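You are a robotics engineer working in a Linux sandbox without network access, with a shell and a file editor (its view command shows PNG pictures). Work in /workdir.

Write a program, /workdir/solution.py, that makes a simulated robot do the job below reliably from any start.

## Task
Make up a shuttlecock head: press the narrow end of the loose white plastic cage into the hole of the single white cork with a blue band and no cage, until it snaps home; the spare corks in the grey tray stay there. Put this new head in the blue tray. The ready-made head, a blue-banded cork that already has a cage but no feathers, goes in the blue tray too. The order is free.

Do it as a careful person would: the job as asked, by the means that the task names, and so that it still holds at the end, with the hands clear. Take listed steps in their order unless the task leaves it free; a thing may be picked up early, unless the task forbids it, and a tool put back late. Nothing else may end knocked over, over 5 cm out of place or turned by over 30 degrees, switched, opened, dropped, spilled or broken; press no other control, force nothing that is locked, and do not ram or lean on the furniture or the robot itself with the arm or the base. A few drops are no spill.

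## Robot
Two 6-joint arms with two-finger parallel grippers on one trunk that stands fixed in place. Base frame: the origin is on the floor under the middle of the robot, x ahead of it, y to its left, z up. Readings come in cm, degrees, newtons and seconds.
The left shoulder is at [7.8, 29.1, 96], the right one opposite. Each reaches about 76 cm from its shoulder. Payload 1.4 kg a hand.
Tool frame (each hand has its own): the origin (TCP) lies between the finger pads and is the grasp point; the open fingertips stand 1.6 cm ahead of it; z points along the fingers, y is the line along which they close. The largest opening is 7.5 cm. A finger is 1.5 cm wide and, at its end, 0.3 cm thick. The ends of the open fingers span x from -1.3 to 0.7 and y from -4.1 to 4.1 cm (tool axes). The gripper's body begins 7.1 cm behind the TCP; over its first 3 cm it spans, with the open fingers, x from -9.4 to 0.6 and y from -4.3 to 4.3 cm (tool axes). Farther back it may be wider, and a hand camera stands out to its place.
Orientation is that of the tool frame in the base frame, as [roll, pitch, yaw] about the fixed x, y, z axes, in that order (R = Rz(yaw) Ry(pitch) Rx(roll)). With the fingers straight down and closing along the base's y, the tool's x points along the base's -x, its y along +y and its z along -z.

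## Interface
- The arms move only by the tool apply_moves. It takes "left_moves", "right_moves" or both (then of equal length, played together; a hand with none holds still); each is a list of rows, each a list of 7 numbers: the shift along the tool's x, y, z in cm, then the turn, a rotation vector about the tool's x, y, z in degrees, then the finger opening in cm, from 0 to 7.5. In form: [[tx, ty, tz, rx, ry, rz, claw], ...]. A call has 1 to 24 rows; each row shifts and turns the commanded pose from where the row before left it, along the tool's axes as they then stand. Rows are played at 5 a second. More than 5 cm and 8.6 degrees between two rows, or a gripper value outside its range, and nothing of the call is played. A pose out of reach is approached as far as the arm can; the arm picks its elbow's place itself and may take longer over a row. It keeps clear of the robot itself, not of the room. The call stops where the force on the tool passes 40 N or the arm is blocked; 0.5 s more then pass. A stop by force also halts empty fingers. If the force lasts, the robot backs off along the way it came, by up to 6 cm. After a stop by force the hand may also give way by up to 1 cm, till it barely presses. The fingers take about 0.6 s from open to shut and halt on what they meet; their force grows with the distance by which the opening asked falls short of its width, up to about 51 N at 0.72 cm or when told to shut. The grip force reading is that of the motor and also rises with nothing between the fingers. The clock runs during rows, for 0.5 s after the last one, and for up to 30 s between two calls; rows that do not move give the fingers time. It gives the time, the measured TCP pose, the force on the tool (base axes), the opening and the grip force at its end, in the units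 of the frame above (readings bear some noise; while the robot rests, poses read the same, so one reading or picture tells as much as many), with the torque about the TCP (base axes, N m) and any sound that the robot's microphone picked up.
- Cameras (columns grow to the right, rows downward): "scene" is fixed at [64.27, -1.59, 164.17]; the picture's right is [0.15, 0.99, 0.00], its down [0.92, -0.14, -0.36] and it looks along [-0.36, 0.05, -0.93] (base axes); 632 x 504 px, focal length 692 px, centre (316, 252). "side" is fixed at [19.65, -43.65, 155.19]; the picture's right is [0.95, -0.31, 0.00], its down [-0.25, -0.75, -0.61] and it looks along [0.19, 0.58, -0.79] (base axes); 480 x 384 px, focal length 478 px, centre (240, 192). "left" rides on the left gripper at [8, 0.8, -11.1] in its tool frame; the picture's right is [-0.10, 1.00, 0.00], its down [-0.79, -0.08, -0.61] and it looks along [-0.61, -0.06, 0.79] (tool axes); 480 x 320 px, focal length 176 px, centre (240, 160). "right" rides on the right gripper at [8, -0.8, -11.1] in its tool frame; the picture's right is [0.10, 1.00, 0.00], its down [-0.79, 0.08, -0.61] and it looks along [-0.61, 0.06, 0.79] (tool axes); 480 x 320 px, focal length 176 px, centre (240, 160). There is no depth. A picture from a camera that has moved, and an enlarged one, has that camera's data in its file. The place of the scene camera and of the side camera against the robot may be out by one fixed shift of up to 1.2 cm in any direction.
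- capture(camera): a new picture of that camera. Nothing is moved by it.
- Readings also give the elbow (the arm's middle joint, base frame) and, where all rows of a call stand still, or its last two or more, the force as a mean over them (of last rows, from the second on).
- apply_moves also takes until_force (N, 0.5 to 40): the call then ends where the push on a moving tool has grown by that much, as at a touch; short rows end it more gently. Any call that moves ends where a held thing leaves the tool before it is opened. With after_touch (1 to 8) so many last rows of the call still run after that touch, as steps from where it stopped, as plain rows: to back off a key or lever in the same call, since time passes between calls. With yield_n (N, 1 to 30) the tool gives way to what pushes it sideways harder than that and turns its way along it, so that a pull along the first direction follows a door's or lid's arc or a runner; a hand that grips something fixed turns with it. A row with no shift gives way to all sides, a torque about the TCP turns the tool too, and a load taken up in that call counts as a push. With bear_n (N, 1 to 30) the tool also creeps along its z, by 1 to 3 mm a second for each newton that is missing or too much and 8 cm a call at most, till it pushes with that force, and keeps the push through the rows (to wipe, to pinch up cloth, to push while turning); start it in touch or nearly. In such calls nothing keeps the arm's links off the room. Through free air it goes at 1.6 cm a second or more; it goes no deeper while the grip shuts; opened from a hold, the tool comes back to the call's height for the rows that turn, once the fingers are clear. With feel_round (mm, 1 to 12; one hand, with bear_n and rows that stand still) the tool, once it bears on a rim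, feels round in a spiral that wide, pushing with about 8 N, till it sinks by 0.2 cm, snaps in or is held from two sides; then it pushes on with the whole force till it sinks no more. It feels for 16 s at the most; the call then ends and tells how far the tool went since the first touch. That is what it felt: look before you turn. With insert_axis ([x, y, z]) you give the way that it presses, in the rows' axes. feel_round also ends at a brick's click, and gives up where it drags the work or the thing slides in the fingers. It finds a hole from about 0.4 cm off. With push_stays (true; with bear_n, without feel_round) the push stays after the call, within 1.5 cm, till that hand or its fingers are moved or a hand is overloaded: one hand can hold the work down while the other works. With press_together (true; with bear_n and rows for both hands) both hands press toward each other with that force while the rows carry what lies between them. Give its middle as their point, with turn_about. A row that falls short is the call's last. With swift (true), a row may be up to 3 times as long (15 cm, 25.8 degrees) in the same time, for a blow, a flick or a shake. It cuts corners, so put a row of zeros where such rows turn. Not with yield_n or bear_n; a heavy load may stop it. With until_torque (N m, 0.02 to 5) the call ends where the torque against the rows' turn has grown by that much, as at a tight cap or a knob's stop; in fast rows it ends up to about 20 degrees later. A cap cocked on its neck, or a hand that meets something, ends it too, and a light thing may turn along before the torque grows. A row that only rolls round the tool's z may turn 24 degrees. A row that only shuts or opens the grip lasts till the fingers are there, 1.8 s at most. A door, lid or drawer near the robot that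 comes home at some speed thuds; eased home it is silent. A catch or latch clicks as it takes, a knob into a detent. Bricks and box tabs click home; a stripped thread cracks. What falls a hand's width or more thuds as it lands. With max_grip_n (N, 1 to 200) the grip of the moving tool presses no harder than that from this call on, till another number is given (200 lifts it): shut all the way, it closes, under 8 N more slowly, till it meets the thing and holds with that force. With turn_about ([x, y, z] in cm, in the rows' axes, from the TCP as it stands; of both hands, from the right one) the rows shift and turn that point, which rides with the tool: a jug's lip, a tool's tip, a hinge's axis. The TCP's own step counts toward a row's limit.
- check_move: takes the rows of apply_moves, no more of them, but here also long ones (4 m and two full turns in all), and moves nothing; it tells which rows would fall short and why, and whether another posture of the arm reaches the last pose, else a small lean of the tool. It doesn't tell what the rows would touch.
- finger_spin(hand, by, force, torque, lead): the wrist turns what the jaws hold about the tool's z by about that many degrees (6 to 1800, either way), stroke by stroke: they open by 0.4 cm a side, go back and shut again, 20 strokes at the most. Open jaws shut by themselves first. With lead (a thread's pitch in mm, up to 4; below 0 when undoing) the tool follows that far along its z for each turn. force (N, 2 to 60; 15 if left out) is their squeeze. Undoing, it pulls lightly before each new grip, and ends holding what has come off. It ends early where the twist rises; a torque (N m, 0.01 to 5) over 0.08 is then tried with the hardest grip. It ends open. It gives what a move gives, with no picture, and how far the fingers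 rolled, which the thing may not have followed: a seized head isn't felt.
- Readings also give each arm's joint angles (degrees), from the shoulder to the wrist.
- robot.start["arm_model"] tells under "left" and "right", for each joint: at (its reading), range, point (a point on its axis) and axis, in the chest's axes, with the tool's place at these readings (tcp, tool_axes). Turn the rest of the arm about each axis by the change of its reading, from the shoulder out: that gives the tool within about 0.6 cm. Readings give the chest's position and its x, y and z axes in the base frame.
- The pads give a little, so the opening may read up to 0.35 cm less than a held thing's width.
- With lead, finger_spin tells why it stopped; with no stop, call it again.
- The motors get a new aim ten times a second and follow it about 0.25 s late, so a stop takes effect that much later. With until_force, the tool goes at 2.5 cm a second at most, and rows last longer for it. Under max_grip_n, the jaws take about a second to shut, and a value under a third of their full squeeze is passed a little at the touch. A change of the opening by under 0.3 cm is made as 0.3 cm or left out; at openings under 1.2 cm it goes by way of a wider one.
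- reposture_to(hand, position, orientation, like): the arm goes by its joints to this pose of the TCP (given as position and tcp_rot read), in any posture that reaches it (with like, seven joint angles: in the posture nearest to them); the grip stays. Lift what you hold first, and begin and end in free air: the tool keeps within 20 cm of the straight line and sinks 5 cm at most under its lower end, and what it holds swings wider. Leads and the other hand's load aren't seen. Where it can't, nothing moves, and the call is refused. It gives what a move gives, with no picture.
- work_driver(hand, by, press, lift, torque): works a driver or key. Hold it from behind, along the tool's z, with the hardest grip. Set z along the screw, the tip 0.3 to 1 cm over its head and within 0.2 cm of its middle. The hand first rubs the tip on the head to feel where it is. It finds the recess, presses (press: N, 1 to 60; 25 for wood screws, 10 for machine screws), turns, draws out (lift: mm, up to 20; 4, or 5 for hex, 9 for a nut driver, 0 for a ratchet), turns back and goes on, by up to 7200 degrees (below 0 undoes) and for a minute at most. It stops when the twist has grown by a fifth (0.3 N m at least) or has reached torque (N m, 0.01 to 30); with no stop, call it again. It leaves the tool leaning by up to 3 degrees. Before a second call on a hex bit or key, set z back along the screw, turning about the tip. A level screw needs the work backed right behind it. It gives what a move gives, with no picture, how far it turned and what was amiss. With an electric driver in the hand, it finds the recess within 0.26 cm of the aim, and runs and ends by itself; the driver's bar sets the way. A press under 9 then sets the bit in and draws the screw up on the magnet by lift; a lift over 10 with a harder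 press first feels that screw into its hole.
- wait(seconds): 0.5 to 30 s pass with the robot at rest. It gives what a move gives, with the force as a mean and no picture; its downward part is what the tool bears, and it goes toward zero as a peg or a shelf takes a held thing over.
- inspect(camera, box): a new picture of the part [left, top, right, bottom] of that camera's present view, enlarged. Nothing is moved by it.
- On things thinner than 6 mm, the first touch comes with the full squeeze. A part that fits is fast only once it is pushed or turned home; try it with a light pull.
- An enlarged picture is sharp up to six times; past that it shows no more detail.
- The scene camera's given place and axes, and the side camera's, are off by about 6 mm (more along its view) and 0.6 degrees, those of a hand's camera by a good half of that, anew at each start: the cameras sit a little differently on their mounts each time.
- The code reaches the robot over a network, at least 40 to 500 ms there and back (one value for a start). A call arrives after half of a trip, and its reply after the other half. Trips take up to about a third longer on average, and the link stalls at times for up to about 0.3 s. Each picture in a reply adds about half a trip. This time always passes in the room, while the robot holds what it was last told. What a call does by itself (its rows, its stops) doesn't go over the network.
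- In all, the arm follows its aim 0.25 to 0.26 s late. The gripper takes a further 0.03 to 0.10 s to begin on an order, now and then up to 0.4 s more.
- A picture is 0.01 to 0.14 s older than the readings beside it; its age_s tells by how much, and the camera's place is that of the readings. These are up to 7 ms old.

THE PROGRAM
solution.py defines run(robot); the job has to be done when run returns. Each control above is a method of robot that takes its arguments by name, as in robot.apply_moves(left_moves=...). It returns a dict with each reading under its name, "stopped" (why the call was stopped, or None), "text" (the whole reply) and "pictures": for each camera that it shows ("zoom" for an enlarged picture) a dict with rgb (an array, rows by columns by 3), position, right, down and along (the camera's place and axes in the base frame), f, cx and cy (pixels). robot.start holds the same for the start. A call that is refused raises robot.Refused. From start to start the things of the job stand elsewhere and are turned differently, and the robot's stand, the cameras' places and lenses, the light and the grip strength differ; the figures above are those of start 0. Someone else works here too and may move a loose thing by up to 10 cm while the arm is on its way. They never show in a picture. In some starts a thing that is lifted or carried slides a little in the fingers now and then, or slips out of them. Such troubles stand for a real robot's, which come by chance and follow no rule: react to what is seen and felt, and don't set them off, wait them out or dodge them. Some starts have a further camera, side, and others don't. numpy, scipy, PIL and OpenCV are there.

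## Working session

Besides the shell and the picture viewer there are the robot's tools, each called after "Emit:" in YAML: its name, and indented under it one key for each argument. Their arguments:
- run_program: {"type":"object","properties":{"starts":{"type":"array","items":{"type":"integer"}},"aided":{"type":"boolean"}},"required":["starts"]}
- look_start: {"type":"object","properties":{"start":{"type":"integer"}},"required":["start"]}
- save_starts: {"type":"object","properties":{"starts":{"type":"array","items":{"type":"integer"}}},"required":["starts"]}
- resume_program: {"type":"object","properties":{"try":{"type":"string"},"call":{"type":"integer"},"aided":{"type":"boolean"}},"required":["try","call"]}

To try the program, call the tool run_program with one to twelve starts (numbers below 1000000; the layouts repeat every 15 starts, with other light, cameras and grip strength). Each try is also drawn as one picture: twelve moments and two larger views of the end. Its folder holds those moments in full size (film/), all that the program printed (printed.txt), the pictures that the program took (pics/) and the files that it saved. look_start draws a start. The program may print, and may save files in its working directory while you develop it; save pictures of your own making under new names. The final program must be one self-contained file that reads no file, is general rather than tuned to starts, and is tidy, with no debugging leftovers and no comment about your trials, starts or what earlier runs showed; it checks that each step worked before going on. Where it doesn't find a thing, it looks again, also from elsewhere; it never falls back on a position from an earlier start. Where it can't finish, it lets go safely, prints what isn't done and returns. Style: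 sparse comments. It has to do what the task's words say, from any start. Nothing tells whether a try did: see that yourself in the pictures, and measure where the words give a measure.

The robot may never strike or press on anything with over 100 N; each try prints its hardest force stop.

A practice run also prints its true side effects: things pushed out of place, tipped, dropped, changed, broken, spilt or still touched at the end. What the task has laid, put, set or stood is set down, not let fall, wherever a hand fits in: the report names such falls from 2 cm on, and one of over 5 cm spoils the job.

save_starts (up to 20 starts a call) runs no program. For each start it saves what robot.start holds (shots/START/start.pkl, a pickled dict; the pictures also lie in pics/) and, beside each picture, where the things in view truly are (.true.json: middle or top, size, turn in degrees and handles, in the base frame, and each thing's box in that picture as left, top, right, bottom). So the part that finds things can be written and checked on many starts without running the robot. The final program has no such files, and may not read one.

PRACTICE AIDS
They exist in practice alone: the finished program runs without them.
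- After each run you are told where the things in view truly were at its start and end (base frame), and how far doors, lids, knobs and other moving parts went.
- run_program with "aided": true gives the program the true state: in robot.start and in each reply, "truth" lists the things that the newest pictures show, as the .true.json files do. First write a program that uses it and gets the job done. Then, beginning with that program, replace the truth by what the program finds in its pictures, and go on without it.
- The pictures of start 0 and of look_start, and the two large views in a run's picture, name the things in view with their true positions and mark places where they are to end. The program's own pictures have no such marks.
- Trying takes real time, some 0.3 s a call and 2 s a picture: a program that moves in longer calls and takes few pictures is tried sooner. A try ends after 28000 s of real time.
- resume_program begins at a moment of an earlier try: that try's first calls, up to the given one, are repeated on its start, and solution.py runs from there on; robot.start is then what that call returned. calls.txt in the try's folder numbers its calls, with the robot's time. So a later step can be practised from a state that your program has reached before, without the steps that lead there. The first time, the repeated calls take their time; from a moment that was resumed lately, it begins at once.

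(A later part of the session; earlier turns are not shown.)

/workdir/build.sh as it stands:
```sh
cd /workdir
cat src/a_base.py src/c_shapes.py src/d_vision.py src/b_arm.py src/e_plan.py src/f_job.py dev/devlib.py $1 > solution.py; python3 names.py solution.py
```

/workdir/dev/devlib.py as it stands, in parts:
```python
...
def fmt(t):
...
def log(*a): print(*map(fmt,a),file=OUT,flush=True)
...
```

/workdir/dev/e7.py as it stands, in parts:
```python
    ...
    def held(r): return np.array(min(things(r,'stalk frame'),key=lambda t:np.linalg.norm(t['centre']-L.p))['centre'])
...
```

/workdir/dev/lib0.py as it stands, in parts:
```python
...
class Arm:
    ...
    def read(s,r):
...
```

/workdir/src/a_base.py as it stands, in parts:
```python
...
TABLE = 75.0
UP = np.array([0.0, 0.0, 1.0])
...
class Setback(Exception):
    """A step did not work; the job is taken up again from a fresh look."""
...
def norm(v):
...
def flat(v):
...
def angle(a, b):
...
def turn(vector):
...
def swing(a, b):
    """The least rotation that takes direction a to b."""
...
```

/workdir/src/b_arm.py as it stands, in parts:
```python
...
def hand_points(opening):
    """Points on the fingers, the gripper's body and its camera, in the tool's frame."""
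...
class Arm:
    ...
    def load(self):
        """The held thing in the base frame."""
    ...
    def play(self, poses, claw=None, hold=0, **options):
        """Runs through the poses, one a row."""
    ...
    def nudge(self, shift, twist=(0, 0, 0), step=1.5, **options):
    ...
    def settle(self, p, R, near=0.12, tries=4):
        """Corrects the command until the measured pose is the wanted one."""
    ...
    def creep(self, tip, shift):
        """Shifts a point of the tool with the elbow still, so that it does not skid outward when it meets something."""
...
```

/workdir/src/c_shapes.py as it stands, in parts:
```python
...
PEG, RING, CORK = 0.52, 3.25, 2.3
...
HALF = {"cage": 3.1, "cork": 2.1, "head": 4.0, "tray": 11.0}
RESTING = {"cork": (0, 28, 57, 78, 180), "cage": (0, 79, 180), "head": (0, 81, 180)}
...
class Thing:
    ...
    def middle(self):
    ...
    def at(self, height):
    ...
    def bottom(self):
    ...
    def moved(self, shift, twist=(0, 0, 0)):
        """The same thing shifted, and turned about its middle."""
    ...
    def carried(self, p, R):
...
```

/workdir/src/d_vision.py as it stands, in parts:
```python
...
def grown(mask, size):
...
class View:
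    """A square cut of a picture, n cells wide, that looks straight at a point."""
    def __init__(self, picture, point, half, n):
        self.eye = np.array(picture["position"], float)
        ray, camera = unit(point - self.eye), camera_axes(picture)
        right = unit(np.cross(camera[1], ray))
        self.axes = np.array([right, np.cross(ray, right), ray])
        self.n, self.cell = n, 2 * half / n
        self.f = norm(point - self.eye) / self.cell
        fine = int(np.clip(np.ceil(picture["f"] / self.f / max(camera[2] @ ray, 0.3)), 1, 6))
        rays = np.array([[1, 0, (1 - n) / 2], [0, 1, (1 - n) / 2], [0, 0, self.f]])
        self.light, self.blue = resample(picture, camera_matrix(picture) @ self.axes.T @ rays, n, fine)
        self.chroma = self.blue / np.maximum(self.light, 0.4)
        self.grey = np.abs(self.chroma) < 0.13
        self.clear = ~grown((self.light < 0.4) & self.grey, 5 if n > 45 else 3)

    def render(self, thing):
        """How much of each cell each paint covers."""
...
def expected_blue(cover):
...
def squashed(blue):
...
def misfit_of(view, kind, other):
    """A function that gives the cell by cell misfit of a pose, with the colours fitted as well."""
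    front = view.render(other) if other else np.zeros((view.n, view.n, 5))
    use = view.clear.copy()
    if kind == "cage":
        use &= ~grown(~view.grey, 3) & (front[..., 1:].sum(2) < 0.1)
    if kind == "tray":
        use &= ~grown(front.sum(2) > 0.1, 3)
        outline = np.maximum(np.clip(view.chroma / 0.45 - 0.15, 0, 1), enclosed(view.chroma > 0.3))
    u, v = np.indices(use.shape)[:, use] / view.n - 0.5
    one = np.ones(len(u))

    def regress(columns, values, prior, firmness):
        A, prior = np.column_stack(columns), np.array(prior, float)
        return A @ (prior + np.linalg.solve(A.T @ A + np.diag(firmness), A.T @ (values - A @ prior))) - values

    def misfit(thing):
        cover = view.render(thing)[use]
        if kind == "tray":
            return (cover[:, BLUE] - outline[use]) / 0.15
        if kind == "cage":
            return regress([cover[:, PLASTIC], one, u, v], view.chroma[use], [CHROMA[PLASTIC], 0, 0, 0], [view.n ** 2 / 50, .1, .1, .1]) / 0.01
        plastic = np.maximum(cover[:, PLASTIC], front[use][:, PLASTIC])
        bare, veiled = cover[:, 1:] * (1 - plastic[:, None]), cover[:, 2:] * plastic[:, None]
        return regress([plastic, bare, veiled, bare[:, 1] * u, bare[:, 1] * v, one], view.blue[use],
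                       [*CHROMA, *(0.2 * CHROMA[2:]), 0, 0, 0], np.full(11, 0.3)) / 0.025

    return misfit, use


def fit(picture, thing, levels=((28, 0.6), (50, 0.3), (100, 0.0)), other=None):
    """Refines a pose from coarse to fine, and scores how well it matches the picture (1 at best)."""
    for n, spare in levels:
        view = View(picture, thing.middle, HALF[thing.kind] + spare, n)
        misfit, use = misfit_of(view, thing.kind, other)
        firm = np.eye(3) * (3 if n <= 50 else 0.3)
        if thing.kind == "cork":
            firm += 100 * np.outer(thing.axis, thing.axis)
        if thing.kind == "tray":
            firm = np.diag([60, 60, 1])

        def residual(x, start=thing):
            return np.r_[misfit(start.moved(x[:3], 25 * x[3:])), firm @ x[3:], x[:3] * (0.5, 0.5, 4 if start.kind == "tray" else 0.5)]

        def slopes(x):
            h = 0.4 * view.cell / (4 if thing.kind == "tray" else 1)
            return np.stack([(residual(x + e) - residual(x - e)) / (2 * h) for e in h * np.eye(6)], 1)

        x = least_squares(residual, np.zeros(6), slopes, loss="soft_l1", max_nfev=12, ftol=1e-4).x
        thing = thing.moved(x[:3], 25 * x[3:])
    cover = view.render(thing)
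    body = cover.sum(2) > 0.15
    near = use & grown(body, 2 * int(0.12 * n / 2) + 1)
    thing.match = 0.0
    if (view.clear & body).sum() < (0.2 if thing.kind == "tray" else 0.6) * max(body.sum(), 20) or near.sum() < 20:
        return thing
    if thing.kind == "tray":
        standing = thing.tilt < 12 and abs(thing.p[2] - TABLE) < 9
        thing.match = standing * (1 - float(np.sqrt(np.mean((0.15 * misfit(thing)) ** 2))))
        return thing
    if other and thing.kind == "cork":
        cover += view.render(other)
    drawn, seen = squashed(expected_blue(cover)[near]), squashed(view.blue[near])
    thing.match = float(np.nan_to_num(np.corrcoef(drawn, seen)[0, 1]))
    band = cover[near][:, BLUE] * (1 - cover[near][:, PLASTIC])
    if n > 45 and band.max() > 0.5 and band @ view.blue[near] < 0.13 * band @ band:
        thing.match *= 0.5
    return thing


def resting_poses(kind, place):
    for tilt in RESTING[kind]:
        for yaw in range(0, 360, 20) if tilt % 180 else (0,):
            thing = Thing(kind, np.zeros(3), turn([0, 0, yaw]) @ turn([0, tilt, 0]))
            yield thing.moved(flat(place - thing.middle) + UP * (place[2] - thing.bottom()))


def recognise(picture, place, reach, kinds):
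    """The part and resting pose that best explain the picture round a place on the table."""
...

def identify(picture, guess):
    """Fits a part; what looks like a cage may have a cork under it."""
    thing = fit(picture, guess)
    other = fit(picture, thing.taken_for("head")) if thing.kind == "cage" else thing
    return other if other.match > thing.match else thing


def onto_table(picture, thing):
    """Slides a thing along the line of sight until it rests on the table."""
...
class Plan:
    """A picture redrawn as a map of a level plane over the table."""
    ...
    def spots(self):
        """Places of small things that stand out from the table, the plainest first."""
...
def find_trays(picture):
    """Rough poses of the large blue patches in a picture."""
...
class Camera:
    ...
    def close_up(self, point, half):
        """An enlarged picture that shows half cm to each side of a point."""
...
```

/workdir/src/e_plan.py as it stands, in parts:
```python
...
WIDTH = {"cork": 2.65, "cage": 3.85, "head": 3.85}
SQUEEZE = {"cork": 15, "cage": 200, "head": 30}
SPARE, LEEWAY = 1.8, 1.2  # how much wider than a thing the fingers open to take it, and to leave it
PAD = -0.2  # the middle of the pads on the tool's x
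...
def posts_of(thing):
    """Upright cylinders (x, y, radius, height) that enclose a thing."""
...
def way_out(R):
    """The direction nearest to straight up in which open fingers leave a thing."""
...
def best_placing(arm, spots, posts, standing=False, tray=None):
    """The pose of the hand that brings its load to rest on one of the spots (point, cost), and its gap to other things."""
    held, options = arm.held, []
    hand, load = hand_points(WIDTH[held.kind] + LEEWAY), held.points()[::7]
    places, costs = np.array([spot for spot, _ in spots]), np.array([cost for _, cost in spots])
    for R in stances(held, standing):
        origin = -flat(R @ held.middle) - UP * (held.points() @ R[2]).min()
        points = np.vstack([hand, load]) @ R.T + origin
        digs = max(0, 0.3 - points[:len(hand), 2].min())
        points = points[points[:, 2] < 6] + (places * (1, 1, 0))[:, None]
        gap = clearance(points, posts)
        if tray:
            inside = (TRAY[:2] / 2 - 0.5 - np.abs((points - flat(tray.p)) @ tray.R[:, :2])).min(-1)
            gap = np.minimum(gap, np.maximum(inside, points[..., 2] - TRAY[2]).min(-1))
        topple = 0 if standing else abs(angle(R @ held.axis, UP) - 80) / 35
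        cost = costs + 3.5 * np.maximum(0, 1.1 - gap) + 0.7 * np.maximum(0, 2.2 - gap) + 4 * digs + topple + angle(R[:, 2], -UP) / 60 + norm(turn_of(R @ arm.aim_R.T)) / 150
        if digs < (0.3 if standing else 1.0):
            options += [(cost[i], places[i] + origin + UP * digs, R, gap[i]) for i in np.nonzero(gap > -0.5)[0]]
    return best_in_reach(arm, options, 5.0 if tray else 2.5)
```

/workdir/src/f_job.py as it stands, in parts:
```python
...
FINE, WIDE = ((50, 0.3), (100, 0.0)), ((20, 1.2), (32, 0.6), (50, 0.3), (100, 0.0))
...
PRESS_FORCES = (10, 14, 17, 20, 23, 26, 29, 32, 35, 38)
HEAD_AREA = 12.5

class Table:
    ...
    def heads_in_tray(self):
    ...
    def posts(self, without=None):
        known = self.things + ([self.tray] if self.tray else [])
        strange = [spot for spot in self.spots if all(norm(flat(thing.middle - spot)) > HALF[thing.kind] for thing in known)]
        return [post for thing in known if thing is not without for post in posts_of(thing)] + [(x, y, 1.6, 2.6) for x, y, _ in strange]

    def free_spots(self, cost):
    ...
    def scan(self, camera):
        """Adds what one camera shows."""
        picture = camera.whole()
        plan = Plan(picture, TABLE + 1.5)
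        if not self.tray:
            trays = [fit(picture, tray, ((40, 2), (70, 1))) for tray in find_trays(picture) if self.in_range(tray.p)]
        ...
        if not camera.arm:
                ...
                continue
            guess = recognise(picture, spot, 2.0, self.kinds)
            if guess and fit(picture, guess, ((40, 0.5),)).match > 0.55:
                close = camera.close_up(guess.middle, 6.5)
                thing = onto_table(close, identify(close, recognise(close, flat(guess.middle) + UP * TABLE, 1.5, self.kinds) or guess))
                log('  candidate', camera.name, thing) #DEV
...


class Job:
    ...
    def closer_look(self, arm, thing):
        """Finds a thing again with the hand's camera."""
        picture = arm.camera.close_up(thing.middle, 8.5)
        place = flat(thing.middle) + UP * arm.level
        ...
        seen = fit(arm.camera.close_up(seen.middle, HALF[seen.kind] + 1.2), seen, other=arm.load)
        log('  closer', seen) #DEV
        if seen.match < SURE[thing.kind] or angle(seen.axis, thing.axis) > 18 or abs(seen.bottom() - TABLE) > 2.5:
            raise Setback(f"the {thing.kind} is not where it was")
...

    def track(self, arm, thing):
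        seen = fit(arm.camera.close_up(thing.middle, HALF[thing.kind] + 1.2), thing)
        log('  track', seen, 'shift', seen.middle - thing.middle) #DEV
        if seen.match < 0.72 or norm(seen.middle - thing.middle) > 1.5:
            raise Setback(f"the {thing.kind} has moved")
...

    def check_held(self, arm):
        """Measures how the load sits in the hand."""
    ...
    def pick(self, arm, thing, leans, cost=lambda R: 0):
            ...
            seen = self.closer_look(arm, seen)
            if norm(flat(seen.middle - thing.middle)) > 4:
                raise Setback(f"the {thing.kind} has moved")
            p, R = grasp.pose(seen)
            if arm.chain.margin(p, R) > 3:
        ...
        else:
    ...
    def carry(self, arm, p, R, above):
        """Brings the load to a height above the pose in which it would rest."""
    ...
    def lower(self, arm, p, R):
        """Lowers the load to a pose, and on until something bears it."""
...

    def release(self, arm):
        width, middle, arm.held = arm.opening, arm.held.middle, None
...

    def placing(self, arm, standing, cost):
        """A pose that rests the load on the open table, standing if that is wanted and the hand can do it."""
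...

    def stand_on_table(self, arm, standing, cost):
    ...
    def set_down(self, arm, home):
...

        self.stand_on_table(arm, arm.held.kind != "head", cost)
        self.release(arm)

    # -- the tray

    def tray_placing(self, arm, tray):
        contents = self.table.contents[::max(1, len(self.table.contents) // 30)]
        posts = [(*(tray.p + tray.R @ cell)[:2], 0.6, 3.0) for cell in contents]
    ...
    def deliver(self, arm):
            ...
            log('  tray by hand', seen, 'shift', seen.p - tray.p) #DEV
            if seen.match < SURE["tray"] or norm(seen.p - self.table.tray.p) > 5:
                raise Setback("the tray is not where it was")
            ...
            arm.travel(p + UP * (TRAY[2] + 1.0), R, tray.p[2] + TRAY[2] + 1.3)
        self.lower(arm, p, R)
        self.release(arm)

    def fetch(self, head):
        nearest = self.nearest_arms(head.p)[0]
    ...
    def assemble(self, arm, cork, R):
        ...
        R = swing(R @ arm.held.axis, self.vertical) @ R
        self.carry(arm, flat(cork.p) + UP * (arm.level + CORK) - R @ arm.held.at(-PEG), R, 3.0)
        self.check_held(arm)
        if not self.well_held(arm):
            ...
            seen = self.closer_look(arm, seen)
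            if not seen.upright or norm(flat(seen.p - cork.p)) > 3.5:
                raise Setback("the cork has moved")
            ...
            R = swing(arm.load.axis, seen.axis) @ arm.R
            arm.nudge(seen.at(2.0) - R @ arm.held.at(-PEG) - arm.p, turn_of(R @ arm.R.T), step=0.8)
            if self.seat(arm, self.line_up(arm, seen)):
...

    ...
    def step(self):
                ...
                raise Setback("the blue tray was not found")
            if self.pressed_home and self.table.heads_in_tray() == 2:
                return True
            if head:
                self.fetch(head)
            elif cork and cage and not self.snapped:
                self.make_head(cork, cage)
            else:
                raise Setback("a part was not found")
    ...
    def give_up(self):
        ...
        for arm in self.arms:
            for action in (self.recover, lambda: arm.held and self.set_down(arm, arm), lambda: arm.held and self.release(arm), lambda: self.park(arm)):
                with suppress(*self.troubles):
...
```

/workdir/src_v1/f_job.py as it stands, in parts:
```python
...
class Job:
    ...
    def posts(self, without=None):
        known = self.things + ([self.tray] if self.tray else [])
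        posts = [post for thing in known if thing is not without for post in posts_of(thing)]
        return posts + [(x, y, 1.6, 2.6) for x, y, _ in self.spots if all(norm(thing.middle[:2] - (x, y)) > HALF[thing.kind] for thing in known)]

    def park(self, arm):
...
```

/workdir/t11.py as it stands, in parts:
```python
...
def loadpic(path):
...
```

View /workdir/v/m.png

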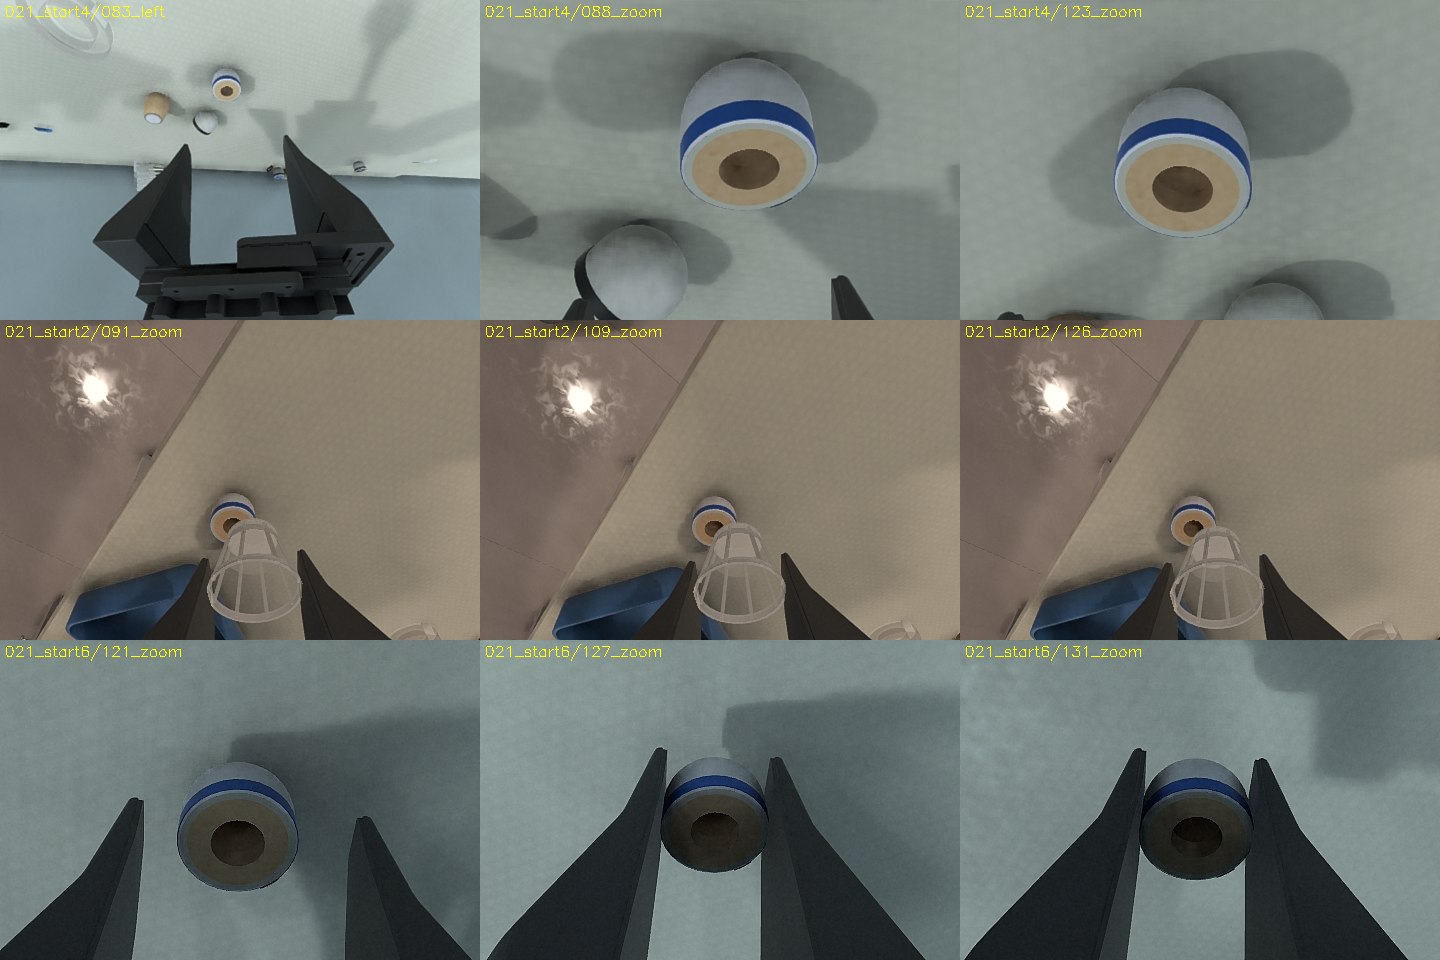

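```bash
cd /workdir && sed -n '119,150p;222,246p' runs/021_start6/log.txt | cut -c1-110; grep -n -A26 'held <cork \[-0.65' runs/021_start6/log.txt | cut -c1-110;  grep -n -B12 -A6 'touched' runs/021_start5/log.txt | sed -n '40,60p' | cut -c1-110
```

```text
  held <cork [-0.72  0.07  1.  ] t178 y141 m0.97> grip at [-0.72  0.07  0.85] 1 spin 18.97 o 2.59
    [147.4] r p[43.17 -2.54 79.63] lag[-0.32 -0.3  -0.88] Fz-2.2 o2.59  
    [150.3] r p[42.26  9.94 80.96] lag[ 0.21 -0.16  0.47] Fz-0.4 o2.59  
      truth: blue [42.9, 7.9, 79.2] y36 t4; head [57.1, -28.7, 76.7] y94 t82; stal [50.0, 15.0, 77.0] y-90 t0
  held <cork [-1.59  0.15  2.44] t175 y167 m0.00> grip at [-1.61  0.16  2.29] 12 spin 19.04 o 2.59
    [159.7] r p[41.84  9.57 79.74] lag[-0.08 -0.6  -0.75] Fz-2.2 o2.59  
    [160.5] r p[42.02 10.   80.5 ] lag[-0.05 -0.54 -0.82] Fz-1.0 o2.59  
    [161.5] r p[42.05 10.15 79.77] lag[-0.05 -0.49 -0.66] Fz-0.2 o2.59  
    [162.5] r p[42.14 10.22 79.69] lag[ 0.03 -0.42 -0.49] Fz0.3 o2.59  
    [163.3] r p[41.97 10.08 79.26] lag[-0.09 -0.53 -0.67] Fz0.1 o2.59  
    [164.2] r p[42.03 10.14 79.13] lag[-0.07 -0.5  -0.55] Fz0.1 o2.59  
    [165.0] r p[42.07 10.21 79.13] lag[-0.04 -0.43 -0.3 ] Fz-0.8 o2.59  
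    [165.8] r p[42.14 10.28 79.42] lag[ 0.04 -0.33  0.24] Fz0.1 o2.59  
    [166.7] r p[42.2  10.37 79.33] lag[ 0.15 -0.18  0.4 ] Fz1.3 o2.59  
    [167.5] r p[42.07 10.22 79.14] lag[ 0.09 -0.21  0.46] Fz0.6 o2.59  
    [168.4] r p[42.17 10.35 79.16] lag[ 0.2  -0.05  0.73] Fz1.8 o2.59  
    [169.2] r p[42.   10.17 78.63] lag[ 0.09 -0.13  0.45] Fz0.1 o2.59  
    [170.1] r p[41.98 10.13 78.37] lag[ 0.04 -0.16  0.44] Fz1.3 o2.59  
    [170.9] r p[42.04 10.17 78.35] lag[ 0.07 -0.13  0.67] Fz0.9 o2.59  
    [171.7] r p[42.07 10.05 77.95] lag[ 0.09 -0.24  0.52] Fz-0.6 o2.59  
    [172.6] r p[42.15 10.28 77.94] lag[ 0.18 -0.06  0.76] Fz1.4 o2.59  
    [173.7] r p[42.08 10.31 77.81] lag[0.15 0.03 0.88] Fz2.3 o2.59  
    [174.6] r p[42.17 10.28 77.81] lag[0.26 0.08 1.13] Fz3.7 o2.59  
  touched True above nominal -0.30
    [175.6] r p[42.17 10.28 77.88] lag[0.26 0.08 0.6 ] Fz0.7 o2.59  
    [176.7] r p[42.   10.12 77.82] lag[ 0.09 -0.08  0.54] Fz1.1 o3.1  
    [178.8] r p[42.08 10.07 77.87] lag[ 0.17 -0.13  0.59] Fz0.6 o3.8  
    [180.8] r p[41.4   9.52 82.04] lag[-0.19 -0.49 -1.23] Fz-2.4 o3.8  
    [181.6] r p[41.54  9.65 84.55] lag[ 0.   -0.33 -0.45] Fz-2.0 o3.8  
    [187.1] r p[ 39.34 -30.24  93.18] lag[ 0.19  0.07 -0.29] Fz0.4 o7.51  
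    [189.8] r p[ 30.78 -41.63  96.9 ] lag[ 0.32 -0.21 -0.1 ] Fz2.6 o7.51  
      truth: blue [42.1, 7.8, 76.2] y35 t42; head [57.1, -28.7, 76.7] y94 t82
    [287.5] l p[45.26 29.91 80.36] lag[ 0.02 -0.11  0.41] Fz0.8 o2.56  
      truth: blue [45.2, 29.4, 79.3] y107 t4; head [57.1, -28.7, 76.7] y94 t82; stal [50.0, 15.0, 77.0] y-90 t
  held <cork [-0.17 -0.02  1.1 ] t144 y179 m0.97> grip at [-0.26 -0.02  0.98] 1 spin 0.72 o 2.56
    [289.1] l p[45.24 30.08 80.29] lag[0.04 0.   0.34] Fz0.1 o2.56  
    [290.1] l p[45.35 30.03 79.21] lag[0.15 0.01 0.59] Fz1.8 o2.56  
    [291.0] l p[45.39 30.04 78.97] lag[0.19 0.02 0.6 ] Fz1.7 o2.56  
    [291.8] l p[45.41 30.03 78.72] lag[0.23 0.01 0.6 ] Fz0.7 o2.56  
    [292.7] l p[45.3  30.05 78.35] lag[0.15 0.03 0.48] Fz2.0 o2.56  
    [293.5] l p[45.26 29.99 78.07] lag[ 0.08 -0.01  0.45] Fz2.7 o2.56  
    [294.4] l p[45.17 30.02 77.79] lag[-0.05 -0.    0.42] Fz1.0 o2.56  
    [295.2] l p[45.25 30.   77.55] lag[-0.06 -0.03  0.43] Fz1.7 o2.56  
    [296.1] l p[45.24 29.99 77.3 ] lag[-0.12 -0.05  0.43] Fz2.9 o2.56  
    [296.9] l p[45.74 30.11 77.27] lag[0.32 0.05 0.65] Fz1.7 o2.56  
    [297.8] l p[45.73 30.1  77.19] lag[0.5  0.08 0.82] Fz2.2 o2.56  
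    [298.6] l p[45.72 30.13 77.17] lag[0.68 0.14 1.05] Fz5.3 o2.56  
    [299.5] l p[45.71 30.1  77.15] lag[0.85 0.16 1.28] Fz6.0 o2.56  
  touched True above nominal -0.31
    [300.5] l p[45.7  30.1  77.21] lag[0.85 0.17 0.74] Fz1.0 o2.56  
    [301.7] l p[45.42 30.09 77.16] lag[0.57 0.16 0.69] Fz1.7 o3.06  
    [303.0] l p[45.19 30.02 77.01] lag[0.34 0.09 0.54] Fz1.6 o3.76  
    [305.0] l p[44.5  29.9  81.84] lag[-0.43 -0.05 -0.63] Fz-2.6 o3.76  
    [306.1] l p[44.74 29.9  84.4 ] lag[-0.29 -0.08 -0.6 ] Fz-3.1 o3.76  
    [309.2] l p[30.69 41.27 97.11] lag[ 0.23 -0.13  0.11] Fz-0.2 o7.45  
      truth: blue [44.1, 29.2, 76.2] y107 t56; head [57.1, -28.7, 76.7] y94 t82
  candidate scene <cork [45.11 29.62 76.45] t57 y-162 m0.98>
268:  held <cork [-0.65 -0.07  1.23] t154 y3 m0.96> grip at [-0.59 -0.06  1.1 ] 1 spin 20.71 o 2.57
269-    [338.4] l p[44.03 21.39 80.15] lag[ 0.08 -0.19  0.23] Fz-2.1 o2.57  
270-    [339.4] l p[43.77 21.58 79.78] lag[-0.15 -0.09 -0.22] Fz-3.0 o2.57  
271-    [340.2] l p[43.95 21.57 79.63] lag[-0.18 -0.06 -0.19] Fz-2.4 o2.57  
272-    [341.0] l p[44.05 21.6  79.56] lag[-0.08 -0.03 -0.01] Fz-1.1 o2.57  
273-    [341.9] l p[44.01 21.59 79.33] lag[-0.07 -0.02  0.01] Fz-0.7 o2.57  
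274-    [342.7] l p[44.02 21.62 79.29] lag[-0.03  0.02  0.22] Fz0.0 o2.57  
275-    [343.5] l p[44.1  21.7  79.26] lag[0.09 0.12 0.44] Fz2.2 o2.57  
276-    [344.4] l p[44.08 21.58 79.18] lag[0.15 0.07 0.61] Fz0.5 o2.57  
277-    [345.2] l p[44.19 21.59 79.11] lag[0.33 0.08 0.79] Fz1.8 o2.57  
278-    [346.1] l p[44.01 21.61 78.72] lag[0.27 0.12 0.65] Fz-0.1 o2.57  
279-    [347.0] l p[44.   21.54 78.6 ] lag[0.29 0.07 0.78] Fz1.5 o2.57  
280-    [347.8] l p[44.04 21.55 78.33] lag[0.36 0.07 0.76] Fz1.9 o2.57  
281-    [348.7] l p[43.97 21.59 78.1 ] lag[0.34 0.1  0.78] Fz3.1 o2.57  
282-    [349.5] l p[43.94 21.57 77.78] lag[0.32 0.09 0.71] Fz1.7 o2.57  
283-    [350.4] l p[43.92 21.54 77.75] lag[0.29 0.06 0.93] Fz2.7 o2.57  
284-    [351.2] l p[43.93 21.54 77.73] lag[0.29 0.05 1.16] Fz3.7 o2.57  
285-  touched True above nominal -0.38
286-    [352.2] l p[43.94 21.55 77.78] lag[0.3  0.06 0.61] Fz1.5 o2.57  
287-    [353.5] l p[43.98 21.56 77.78] lag[0.34 0.07 0.61] Fz1.5 o3.08  
288-    [354.7] l p[43.93 21.55 77.73] lag[0.29 0.06 0.56] Fz0.6 o3.76  
289-    [356.5] l p[43.59 21.46 82.56] lag[-0.22  0.07 -0.61] Fz-2.9 o3.76  
290-    [357.3] l p[43.79 21.56 84.49] lag[-0.11  0.22 -0.51] Fz-3.0 o3.76  
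291-    [362.9] l p[30.78 41.32 97.03] lag[ 0.32 -0.08  0.03] Fz2.0 o7.47  
292-      truth: blue [44.4, 22.1, 76.1] y152 t0; head [57.1, -28.7, 76.7] y94 t82
293-  candidate scene <cork [45.75 22.59 76.58] t1 y127 m0.99>
294-  candidate scene <cage [51.36 15.52 77.12] t0 y169 m0.98>
--
133-    [165.8] l p[39.8   7.92 78.53] lag[0.1  0.17 0.25] Fz0.5 o2.58  
134-    [166.7] l p[39.82  7.89 78.31] lag[0.09 0.16 0.28] Fz1.0 o2.58  
135-    [167.5] l p[39.92  7.8  78.21] lag[0.17 0.07 0.43] Fz1.8 o2.58  
136-    [168.3] l p[40.    7.78 78.04] lag[0.28 0.01 0.51] Fz1.2 o2.58  
137-    [169.1] l p[39.82  7.85 77.66] lag[0.17 0.03 0.38] Fz1.8 o2.58  
138-    [170.0] l p[39.86  7.85 77.35] lag[0.18 0.02 0.32] Fz1.1 o2.58  
139-    [170.8] l p[39.87  7.88 77.11] lag[0.19 0.03 0.33] Fz0.9 o2.58  
140-    [171.6] l p[39.99  7.78 77.01] lag[ 0.31 -0.07  0.48] Fz1.8 o2.58  
141-    [172.4] l p[39.82  7.91 76.67] lag[0.21 0.01 0.39] Fz0.5 o2.58  
142-    [173.3] l p[39.83  7.87 76.62] lag[ 0.19 -0.01  0.59] Fz1.3 o2.58  
143-    [174.1] l p[39.89  7.9  76.58] lag[0.24 0.02 0.8 ] Fz3.4 o2.58  
144-    [174.9] l p[39.88  7.86 76.55] lag[ 0.24 -0.01  1.02] Fz4.2 o2.58  
145:  touched True above nominal -0.40
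146-    [175.9] l p[39.84  7.88 76.61] lag[0.2  0.   0.48] Fz2.5 o2.58  
147-    [177.1] l p[39.85  7.84 76.61] lag[ 0.21 -0.04  0.48] Fz1.6 o3.09  
148-    [178.3] l p[39.86  7.88 76.6 ] lag[0.22 0.   0.47] Fz2.0 o3.78  
149-    [180.4] l p[39.61  8.08 81.33] lag[-0.23  0.26 -0.79] Fz-1.6 o3.78  
150-    [181.4] l p[39.77  8.03 84.2 ] lag[-0.24  0.25 -0.79] Fz-2.3 o3.78  
151-    [185.7] l p[30.74 41.48 96.74] lag[ 0.25  0.07 -0.26] Fz1.3 o7.5  
--
```

```bash
cd /workdir && python3 - <<'E'
def sub(path,a,b,count=1):
    s=open(path).read()
    assert a in s,(path,a)
    open(path,'w').write(s.replace(a,b,count))
def between(path,a,b,new):
    s=open(path).read()
    i=s.index(a);j=s.index(b,i) if b else len(s)
    open(path,'w').write(s[:i]+new+s[j:])
V='src/d_vision.py';P='src/e_plan.py';J='src/f_job.py'
sub(V,'''        self.chroma = self.blue / np.maximum(self.light, 0.4)
        self.grey = np.abs(self.chroma) < 0.13
        self.clear = ~grown((self.light < 0.4) & self.grey, 5 if n > 45 else 3)
''','''        self.chroma = self.blue / np.maximum(self.light, 0.22)
        self.grey = np.abs(self.chroma) < 0.13
        self.lit = ~grown((self.light < 0.4) & self.grey, 5 if n > 45 else 3)
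        broad = int(0.8 / self.cell) * 2 + 1
        self.clear = self.lit & ~grown(~grown(self.chroma < 0.3, broad), broad + 4)  # neither the hand nor the tray
''')
sub(V,'''    use = view.clear.copy()
''','''    use = (view.lit if kind == "tray" else view.clear).copy()
''')
between(V,'    thing.match = 0.0\n','    if other and thing.kind == "cork":','''    if thing.kind == "tray":
        plausible = thing.tilt < 12 and abs(thing.p[2] - TABLE) < 9 and (use & body).sum() > 0.15 * body.sum()
        thing.match = 1 - float(np.sqrt(np.mean((0.15 * misfit(thing)) ** 2))) if plausible else 0.0
        return thing
    if (view.clear & body).sum() < 0.45 * max(body.sum(), 20) or near.sum() < 20:
        thing.match = 0.0
        return thing
''')
between(V,'def resting_poses(','def identify(','''def resting_poses(kinds, place):
    poses = [Thing(kind, np.zeros(3), turn([0, 0, yaw]) @ turn([0, tilt, 0]))
             for kind in kinds for tilt in RESTING[kind] for yaw in (range(0, 360, 20) if tilt % 180 else (0,))]
    return [thing.moved(flat(place - thing.middle) + UP * (TABLE - thing.bottom())) for thing in poses]


def search(picture, poses, reach, other=None):
    """The one of the poses, shifted by up to the reach, that best explains the picture."""
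    half = max(HALF[thing.kind] for thing in poses) + 0.3 + reach
    view = View(picture, poses[0].middle, half, int(6 * half))
    clear = view.clear & (view.render(other).sum(2) < 0.6) if other else view.clear
    seen, clear, pad = squashed(view.blue) * clear, clear.astype(np.float32), int(reach / view.cell)
    best, best_gain = poses[0], 0.0
    for thing in poses:
        drawn = squashed(expected_blue(view.render(thing)))[pad:-pad, pad:-pad]
        gain = 2 * cv2.matchTemplate(seen, drawn, cv2.TM_CCORR) - cv2.matchTemplate(clear, drawn ** 2, cv2.TM_CCORR)
        _, top, _, (u, v) = cv2.minMaxLoc(gain)
        if top > best_gain:
            ray = thing.middle - view.eye + view.cell * (view.axes[0] * (u - pad) + view.axes[1] * (v - pad))
            best, best_gain = thing.moved(view.eye + ray * (thing.middle[2] - view.eye[2]) / ray[2] - thing.middle), top
    return best


def follow_up(picture, thing, reach, other=None):
    """Fits a thing where it is expected or, failing that, wherever it is within the reach."""
    near = fit(picture, thing, other=other)
    if near.match > 0.9:
        return near
    far = fit(picture, search(picture, [thing], reach, other), other=other)
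    return far if far.match > near.match else near


''')
sub(J,'''            guess = recognise(picture, spot, 2.0, self.kinds)
            if guess and fit(''','''            guess = search(picture, resting_poses(self.kinds, spot), 2.0)
            if fit(''')
sub(J,'identify(close, recognise(close, flat(guess.middle) + UP * TABLE, 1.5, self.kinds) or guess))','identify(close, search(close, resting_poses(self.kinds, guess.middle), 1.5)))')
between(J,'        picture = arm.camera.close_up(thing.middle, 8.5)','        log(\'  closer\'','''        seen = follow_up(arm.camera.close_up(thing.middle, 8.5), thing.moved(UP * (arm.level - thing.bottom())), 4.5, arm.load)
        seen = follow_up(arm.camera.close_up(seen.middle, HALF[seen.kind] + 1.2), seen, 1.0, arm.load)
''')
sub(J,'abs(seen.bottom() - TABLE) > 2.5','abs(seen.bottom() - TABLE) > 3.5')
sub(J,'seen = fit(arm.camera.close_up(thing.middle, HALF[thing.kind] + 1.2), thing)','seen = follow_up(arm.camera.close_up(thing.middle, HALF[thing.kind] + 2.0), thing, 2.0)')
sub(J,'seen.match < 0.72 or norm(seen.middle - thing.middle) > 1.5','seen.match < 0.72 or norm(seen.middle - thing.middle) > 2.5 or angle(seen.axis, thing.axis) > 15')
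sub(J,'''            if norm(flat(seen.middle - thing.middle)) > 4:
                raise Setback(f"the {thing.kind} has moved")
''','''            shift = flat(seen.middle - thing.middle)
            if norm(shift) > 6:
                raise Setback(f"the {thing.kind} has moved")
            posts = self.table.posts(thing) + np.r_[shift, 0]
''')
sub(J,'''        return [post for thing in known if thing is not without for post in posts_of(thing)] + [(x, y, 1.6, 2.6) for x, y, _ in strange]
''','''        posts = [post for thing in known if thing is not without for post in posts_of(thing)]
        return np.reshape(posts + [(x, y, 1.6, 2.6) for x, y, _ in strange], (-1, 4))
''')
sub(J,'HEAD_AREA = 12.5','HEAD_AREA = 14.0')
sub(J,' or norm(seen.p - self.table.tray.p) > 5:',':')
sub(J,'''            if self.pressed_home and self.table.heads_in_tray() == 2:
                return True
            if head:
                self.fetch(head)
''','''            if head:
                self.fetch(head)
            elif self.pressed_home and self.table.heads_in_tray() == 2:
                return True
''')
sub(J,'''        self.carry(arm, flat(cork.p) + UP * (arm.level + CORK) - R @ arm.held.at(-PEG), R, 3.0)
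''','''        beyond = flat(cork.p - 2.0 * R[:, 0])  # from there the cage does not hide the cork
        self.carry(arm, beyond + UP * (arm.level + CORK) - R @ arm.held.at(-PEG), R, 3.5)
''')
sub(J,'norm(flat(seen.p - cork.p)) > 3.5','norm(flat(seen.p - cork.p)) > 5')
sub(J,'''            arm.nudge(seen.at(2.0) - R @''','''            arm.nudge(seen.at(2.2) - R @''')
# setting down
sub(P,'SPARE, LEEWAY = 1.8, 1.2  # how much wider than a thing the fingers open to take it, and to leave it','SPARE = 1.8  # how much wider than a thing the fingers open to take it\nLEEWAY = {"tray": 1.2, "table": 2.8}  # and to leave it')
sub(P,'hand_points(WIDTH[held.kind] + LEEWAY)','hand_points(WIDTH[held.kind] + LEEWAY["tray" if tray else "table"])')
between(J,'    def release(self','    def placing(','''    def release(self, arm, where):
        width, arm.held = arm.opening, None
        for more in (0.5, LEEWAY[where]):
            arm.play([], claw=round(min(7.5, width + more), 2), hold=2)
        arm.nudge(6 * way_out(arm.R), step=1.0)

    def ease_off(self, arm):
        """Takes the push off a load that has come to rest."""
        arm.creep(arm.held.middle, 0.6 * UP)

    def poise(self, arm):
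        """Rights a standing load that the touch may have turned, and holds it a hair above the table."""
        table = arm.load.bottom() + 0.1
        arm.nudge(arm.p + 1.5 * UP - arm.aim, step=0.7)
        self.check_held(arm)
        R = swing(arm.load.axis, self.vertical) @ arm.R
        arm.settle(arm.p + UP * (table + 1.0 - arm.held.carried(arm.p, R).bottom()), R, near=0.3)
        for _ in range(12):
            height = arm.load.bottom() - table
            if height < 0.25:
                break
            arm.creep(arm.held.middle, -UP * min(0.25, height - 0.05))

''')
sub(J,'''        self.stand_on_table(arm, arm.held.kind != "head", cost)
        self.release(arm)
''','''        self.stand_on_table(arm, arm.held.kind != "head", cost)
        if arm.held.kind != "head" and arm.load.tilt < 35:
            self.poise(arm)
        else:
            self.ease_off(arm)
        self.release(arm, "table")
''')
sub(J,'''        self.lower(arm, p, R)
        self.release(arm)
''','''        self.lower(arm, p, R)
        self.ease_off(arm)
        self.release(arm, "tray")
''')
sub(J,'self.release(arm), lambda','self.release(arm, "table"), lambda')
E
bash build.sh; cat > t16.py <<'E'
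import sys;args=sys.argv[1:];sys.argv=sys.argv[:1]
exec(open('/workdir/t11.py').read().split("if __name__")[0])
def T(k,m,t=0,y=0):
    th=Thing(k,np.zeros(3),turn([0,0,y])@turn([0,t,0]));return th.moved(np.array(m)-th.middle)
R='/workdir/runs/'
pic=loadpic(R+'021_start4/pics/088_zoom.png');print(fmt(follow_up(pic,T('cork',[61.04,9.05,77.88],5,141),2.0)))
pic=loadpic(R+'021_start4/pics/122_zoom.png');print(fmt(follow_up(pic,T('cork',[59.87,11.89,77.3]),4.5)))
for n in ('091','109','126'):
    pic=loadpic(R+f'021_start2/pics/{n}_zoom.png');print(fmt(follow_up(pic,T('cork',[34.63,1.58,76.7]),4.5)))
pic=loadpic(R+'021_start6/pics/131_zoom.png');print(fmt(fit(pic,T('cork',[42.3,9.9,80.]),WIDE)))
E
python3 t16.py; sed -n '/^def resting/,$p' src/d_vision.py | grep -n "recognise"; cat > t7.py <<'E'
import sys;args=sys.argv[1:];sys.argv=sys.argv[:1]
exec(open('/workdir/t11.py').read().split("if __name__")[0])
def truth(i):
    T={}
    for f in glob.glob(f'/workdir/shots/{i}/pics/*.true.json'):
        for t in json.load(open(f))['things']:T[(t['name'],tuple(t['centre']))]=t
    return list(T.values())
for i in map(int,args[1:]):
    s=pickle.load(open(f'/workdir/shots/{i}/start.pkl','rb'));T=truth(i)
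    for cam in args[0].split(','):
        if cam not in s['pictures']:continue
        pic=s['pictures'][cam];t0=time.time();out=[]
        sp=[x for x in Plan(pic,TABLE+1.5).spots() if x[0]>20 and min(norm(flat(x)-[6,30,0]),norm(flat(x)-[6,-30,0]))<69]
        for x in sp[:24]:
            th=search(pic,resting_poses(tuple(RESTING),x),2.0)
            th=onto_table(pic,fit(pic,th,((40,.5),)))
            n=min(T,key=lambda t:norm(t['centre']-th.middle));d=norm(n['centre']-th.middle)
            if th.match>.55:out.append(f"{th.kind}{angle(th.axis,UP):.0f}:{th.match:.2f}={n['name'][:5] if d<3.5 else th.middle.round()}")
        tr=sorted([fit(pic,t,((40,2),(70,1))).match for t in find_trays(pic)])
        print(i,cam,len(sp),f'{time.time()-t0:.0f}s',' '.join(out),'|',np.round(tr[-2:],2))
E
python3 t7.py scene $(seq 0 19)
```

```text
undefined: []
<cork [59.72  8.93 78.22] t5 y140 m0.99>
<cork [60.36  9.24 78.84] t3 y139 m0.98>
<cork [ 39.55 -13.96  67.23] t8 y157 m0.18>
<cork [34.99 -0.06 75.64] t12 y-18 m0.81>
<cork [34.91  0.15 75.98] t10 y-22 m0.85>
<cork [41.12 11.47 81.71] t43 y-59 m-0.23>
0 scene 8 2s head79:0.97=stalk cork8:0.97=blue- cage1:0.95=stalk | [0.   0.96]
1 scene 18 3s head79:0.96=stalk cork11:0.91=blue- cork64:0.60=[64.  4. 76.] cage68:0.66=feath cage1:0.93=stalk cage68:0.67=feath cage81:0.57=[ 62. -18.  77.] | [0.   0.96]
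2 scene 14 2s head77:0.96=stalk cork8:0.95=blue- cork69:0.60=[64.  5. 76.] cork53:0.59=[72. -8. 76.] cage1:0.93=stalk cage87:0.60=feath | [0.   0.97]
3 scene 18 3s head78:0.96=head  cork38:0.82=blue- cage68:0.65=[42. 45. 77.] cage85:0.64=[43. 42. 77.] cage84:0.65=[43. 42. 77.] cage0:0.93=stalk | [0.   0.96]
4 scene 13 2s head78:0.96=stalk cork28:0.58=[64.  5. 77.] cork6:0.96=blue- cage1:0.96=stalk cage89:0.64=feath cage83:0.74=feath head90:0.55=[29.  9. 77.] | [0.7  0.97]
5 scene 15 3s head77:0.96=stalk cork8:0.93=blue- cork72:0.57=bare  cage2:0.95=stalk | [0.69 0.96]
6 scene 14 2s head78:0.96=stalk cork9:0.94=blue- cage3:0.90=stalk cage70:0.67=feath | [0.   0.97]
7 scene 11 2s head76:0.97=stalk cork6:0.97=blue- cage1:0.94=stalk | [0.   0.96]
8 scene 17 3s head78:0.96=stalk cork66:0.59=bare  cork10:0.94=blue- cage1:0.92=stalk cage68:0.76=feath | [0.   0.96]
9 scene 15 2s head78:0.96=stalk cork4:0.94=blue- cage96:0.68=[43. 50. 77.] cage1:0.94=stalk cage78:0.76=feath | [0.   0.97]
10 scene 14 2s head77:0.97=head  cork4:0.98=blue- cage90:0.59=feath cage92:0.62=feath cage2:0.94=stalk | [0.   0.96]
11 scene 17 3s head78:0.97=head  cork61:0.59=bare  cork7:0.97=blue- cage106:0.87=stalk | [0.   0.97]
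12 scene 16 3s head76:0.97=head  cork5:0.97=blue- cage77:0.56=feath cage93:0.65=feath cage1:0.94=stalk | [0.   0.96]
13 scene 16 3s head79:0.97=head  cork9:0.91=blue- cork66:0.58=[64.  4. 76.] cage83:0.60=feath cage81:0.63=feath cage0:0.94=stalk cage36:0.80=[66.  9. 77.] cage86:0.77=[ 62. -19.  77.] | [0.   0.97]
14 scene 20 3s head76:0.95=stalk cork5:0.97=blue- cage0:0.92=stalk cage94:0.74=feath cage89:0.62=[28. 48. 77.] | [0.   0.96]
15 scene 12 2s head77:0.96=stalk cork6:0.97=blue- cork72:0.57=[65.  4. 76.] cage3:0.94=stalk cage65:0.71=feath | [0.   0.96]
16 scene 14 2s head77:0.96=stalk cork7:0.96=blue- cork67:0.57=[64.  5. 76.] cage1:0.94=stalk | [0.73 0.97]
17 scene 11 2s head80:0.96=head  cork11:0.94=blue- cage2:0.89=stalk cage97:0.76=feath | [0.   0.96]
18 scene 18 3s head78:0.96=stalk cork68:0.57=bare  cork7:0.94=blue- cage69:0.68=[41. 47. 77.] cage69:0.67=[41. 47. 77.] cage0:0.97=stalk cage82:0.64=[43. 44. 77.] cage81:0.74=feath cork8:0.83=[73. 40. 77.] | [0.72 0.97]
19 scene 16 3s head76:0.95=head  cork6:0.96=blue- cork70:0.57=[65.  3. 76.] cage3:0.82=stalk cage63:0.71=feath | [0.   0.96]
```

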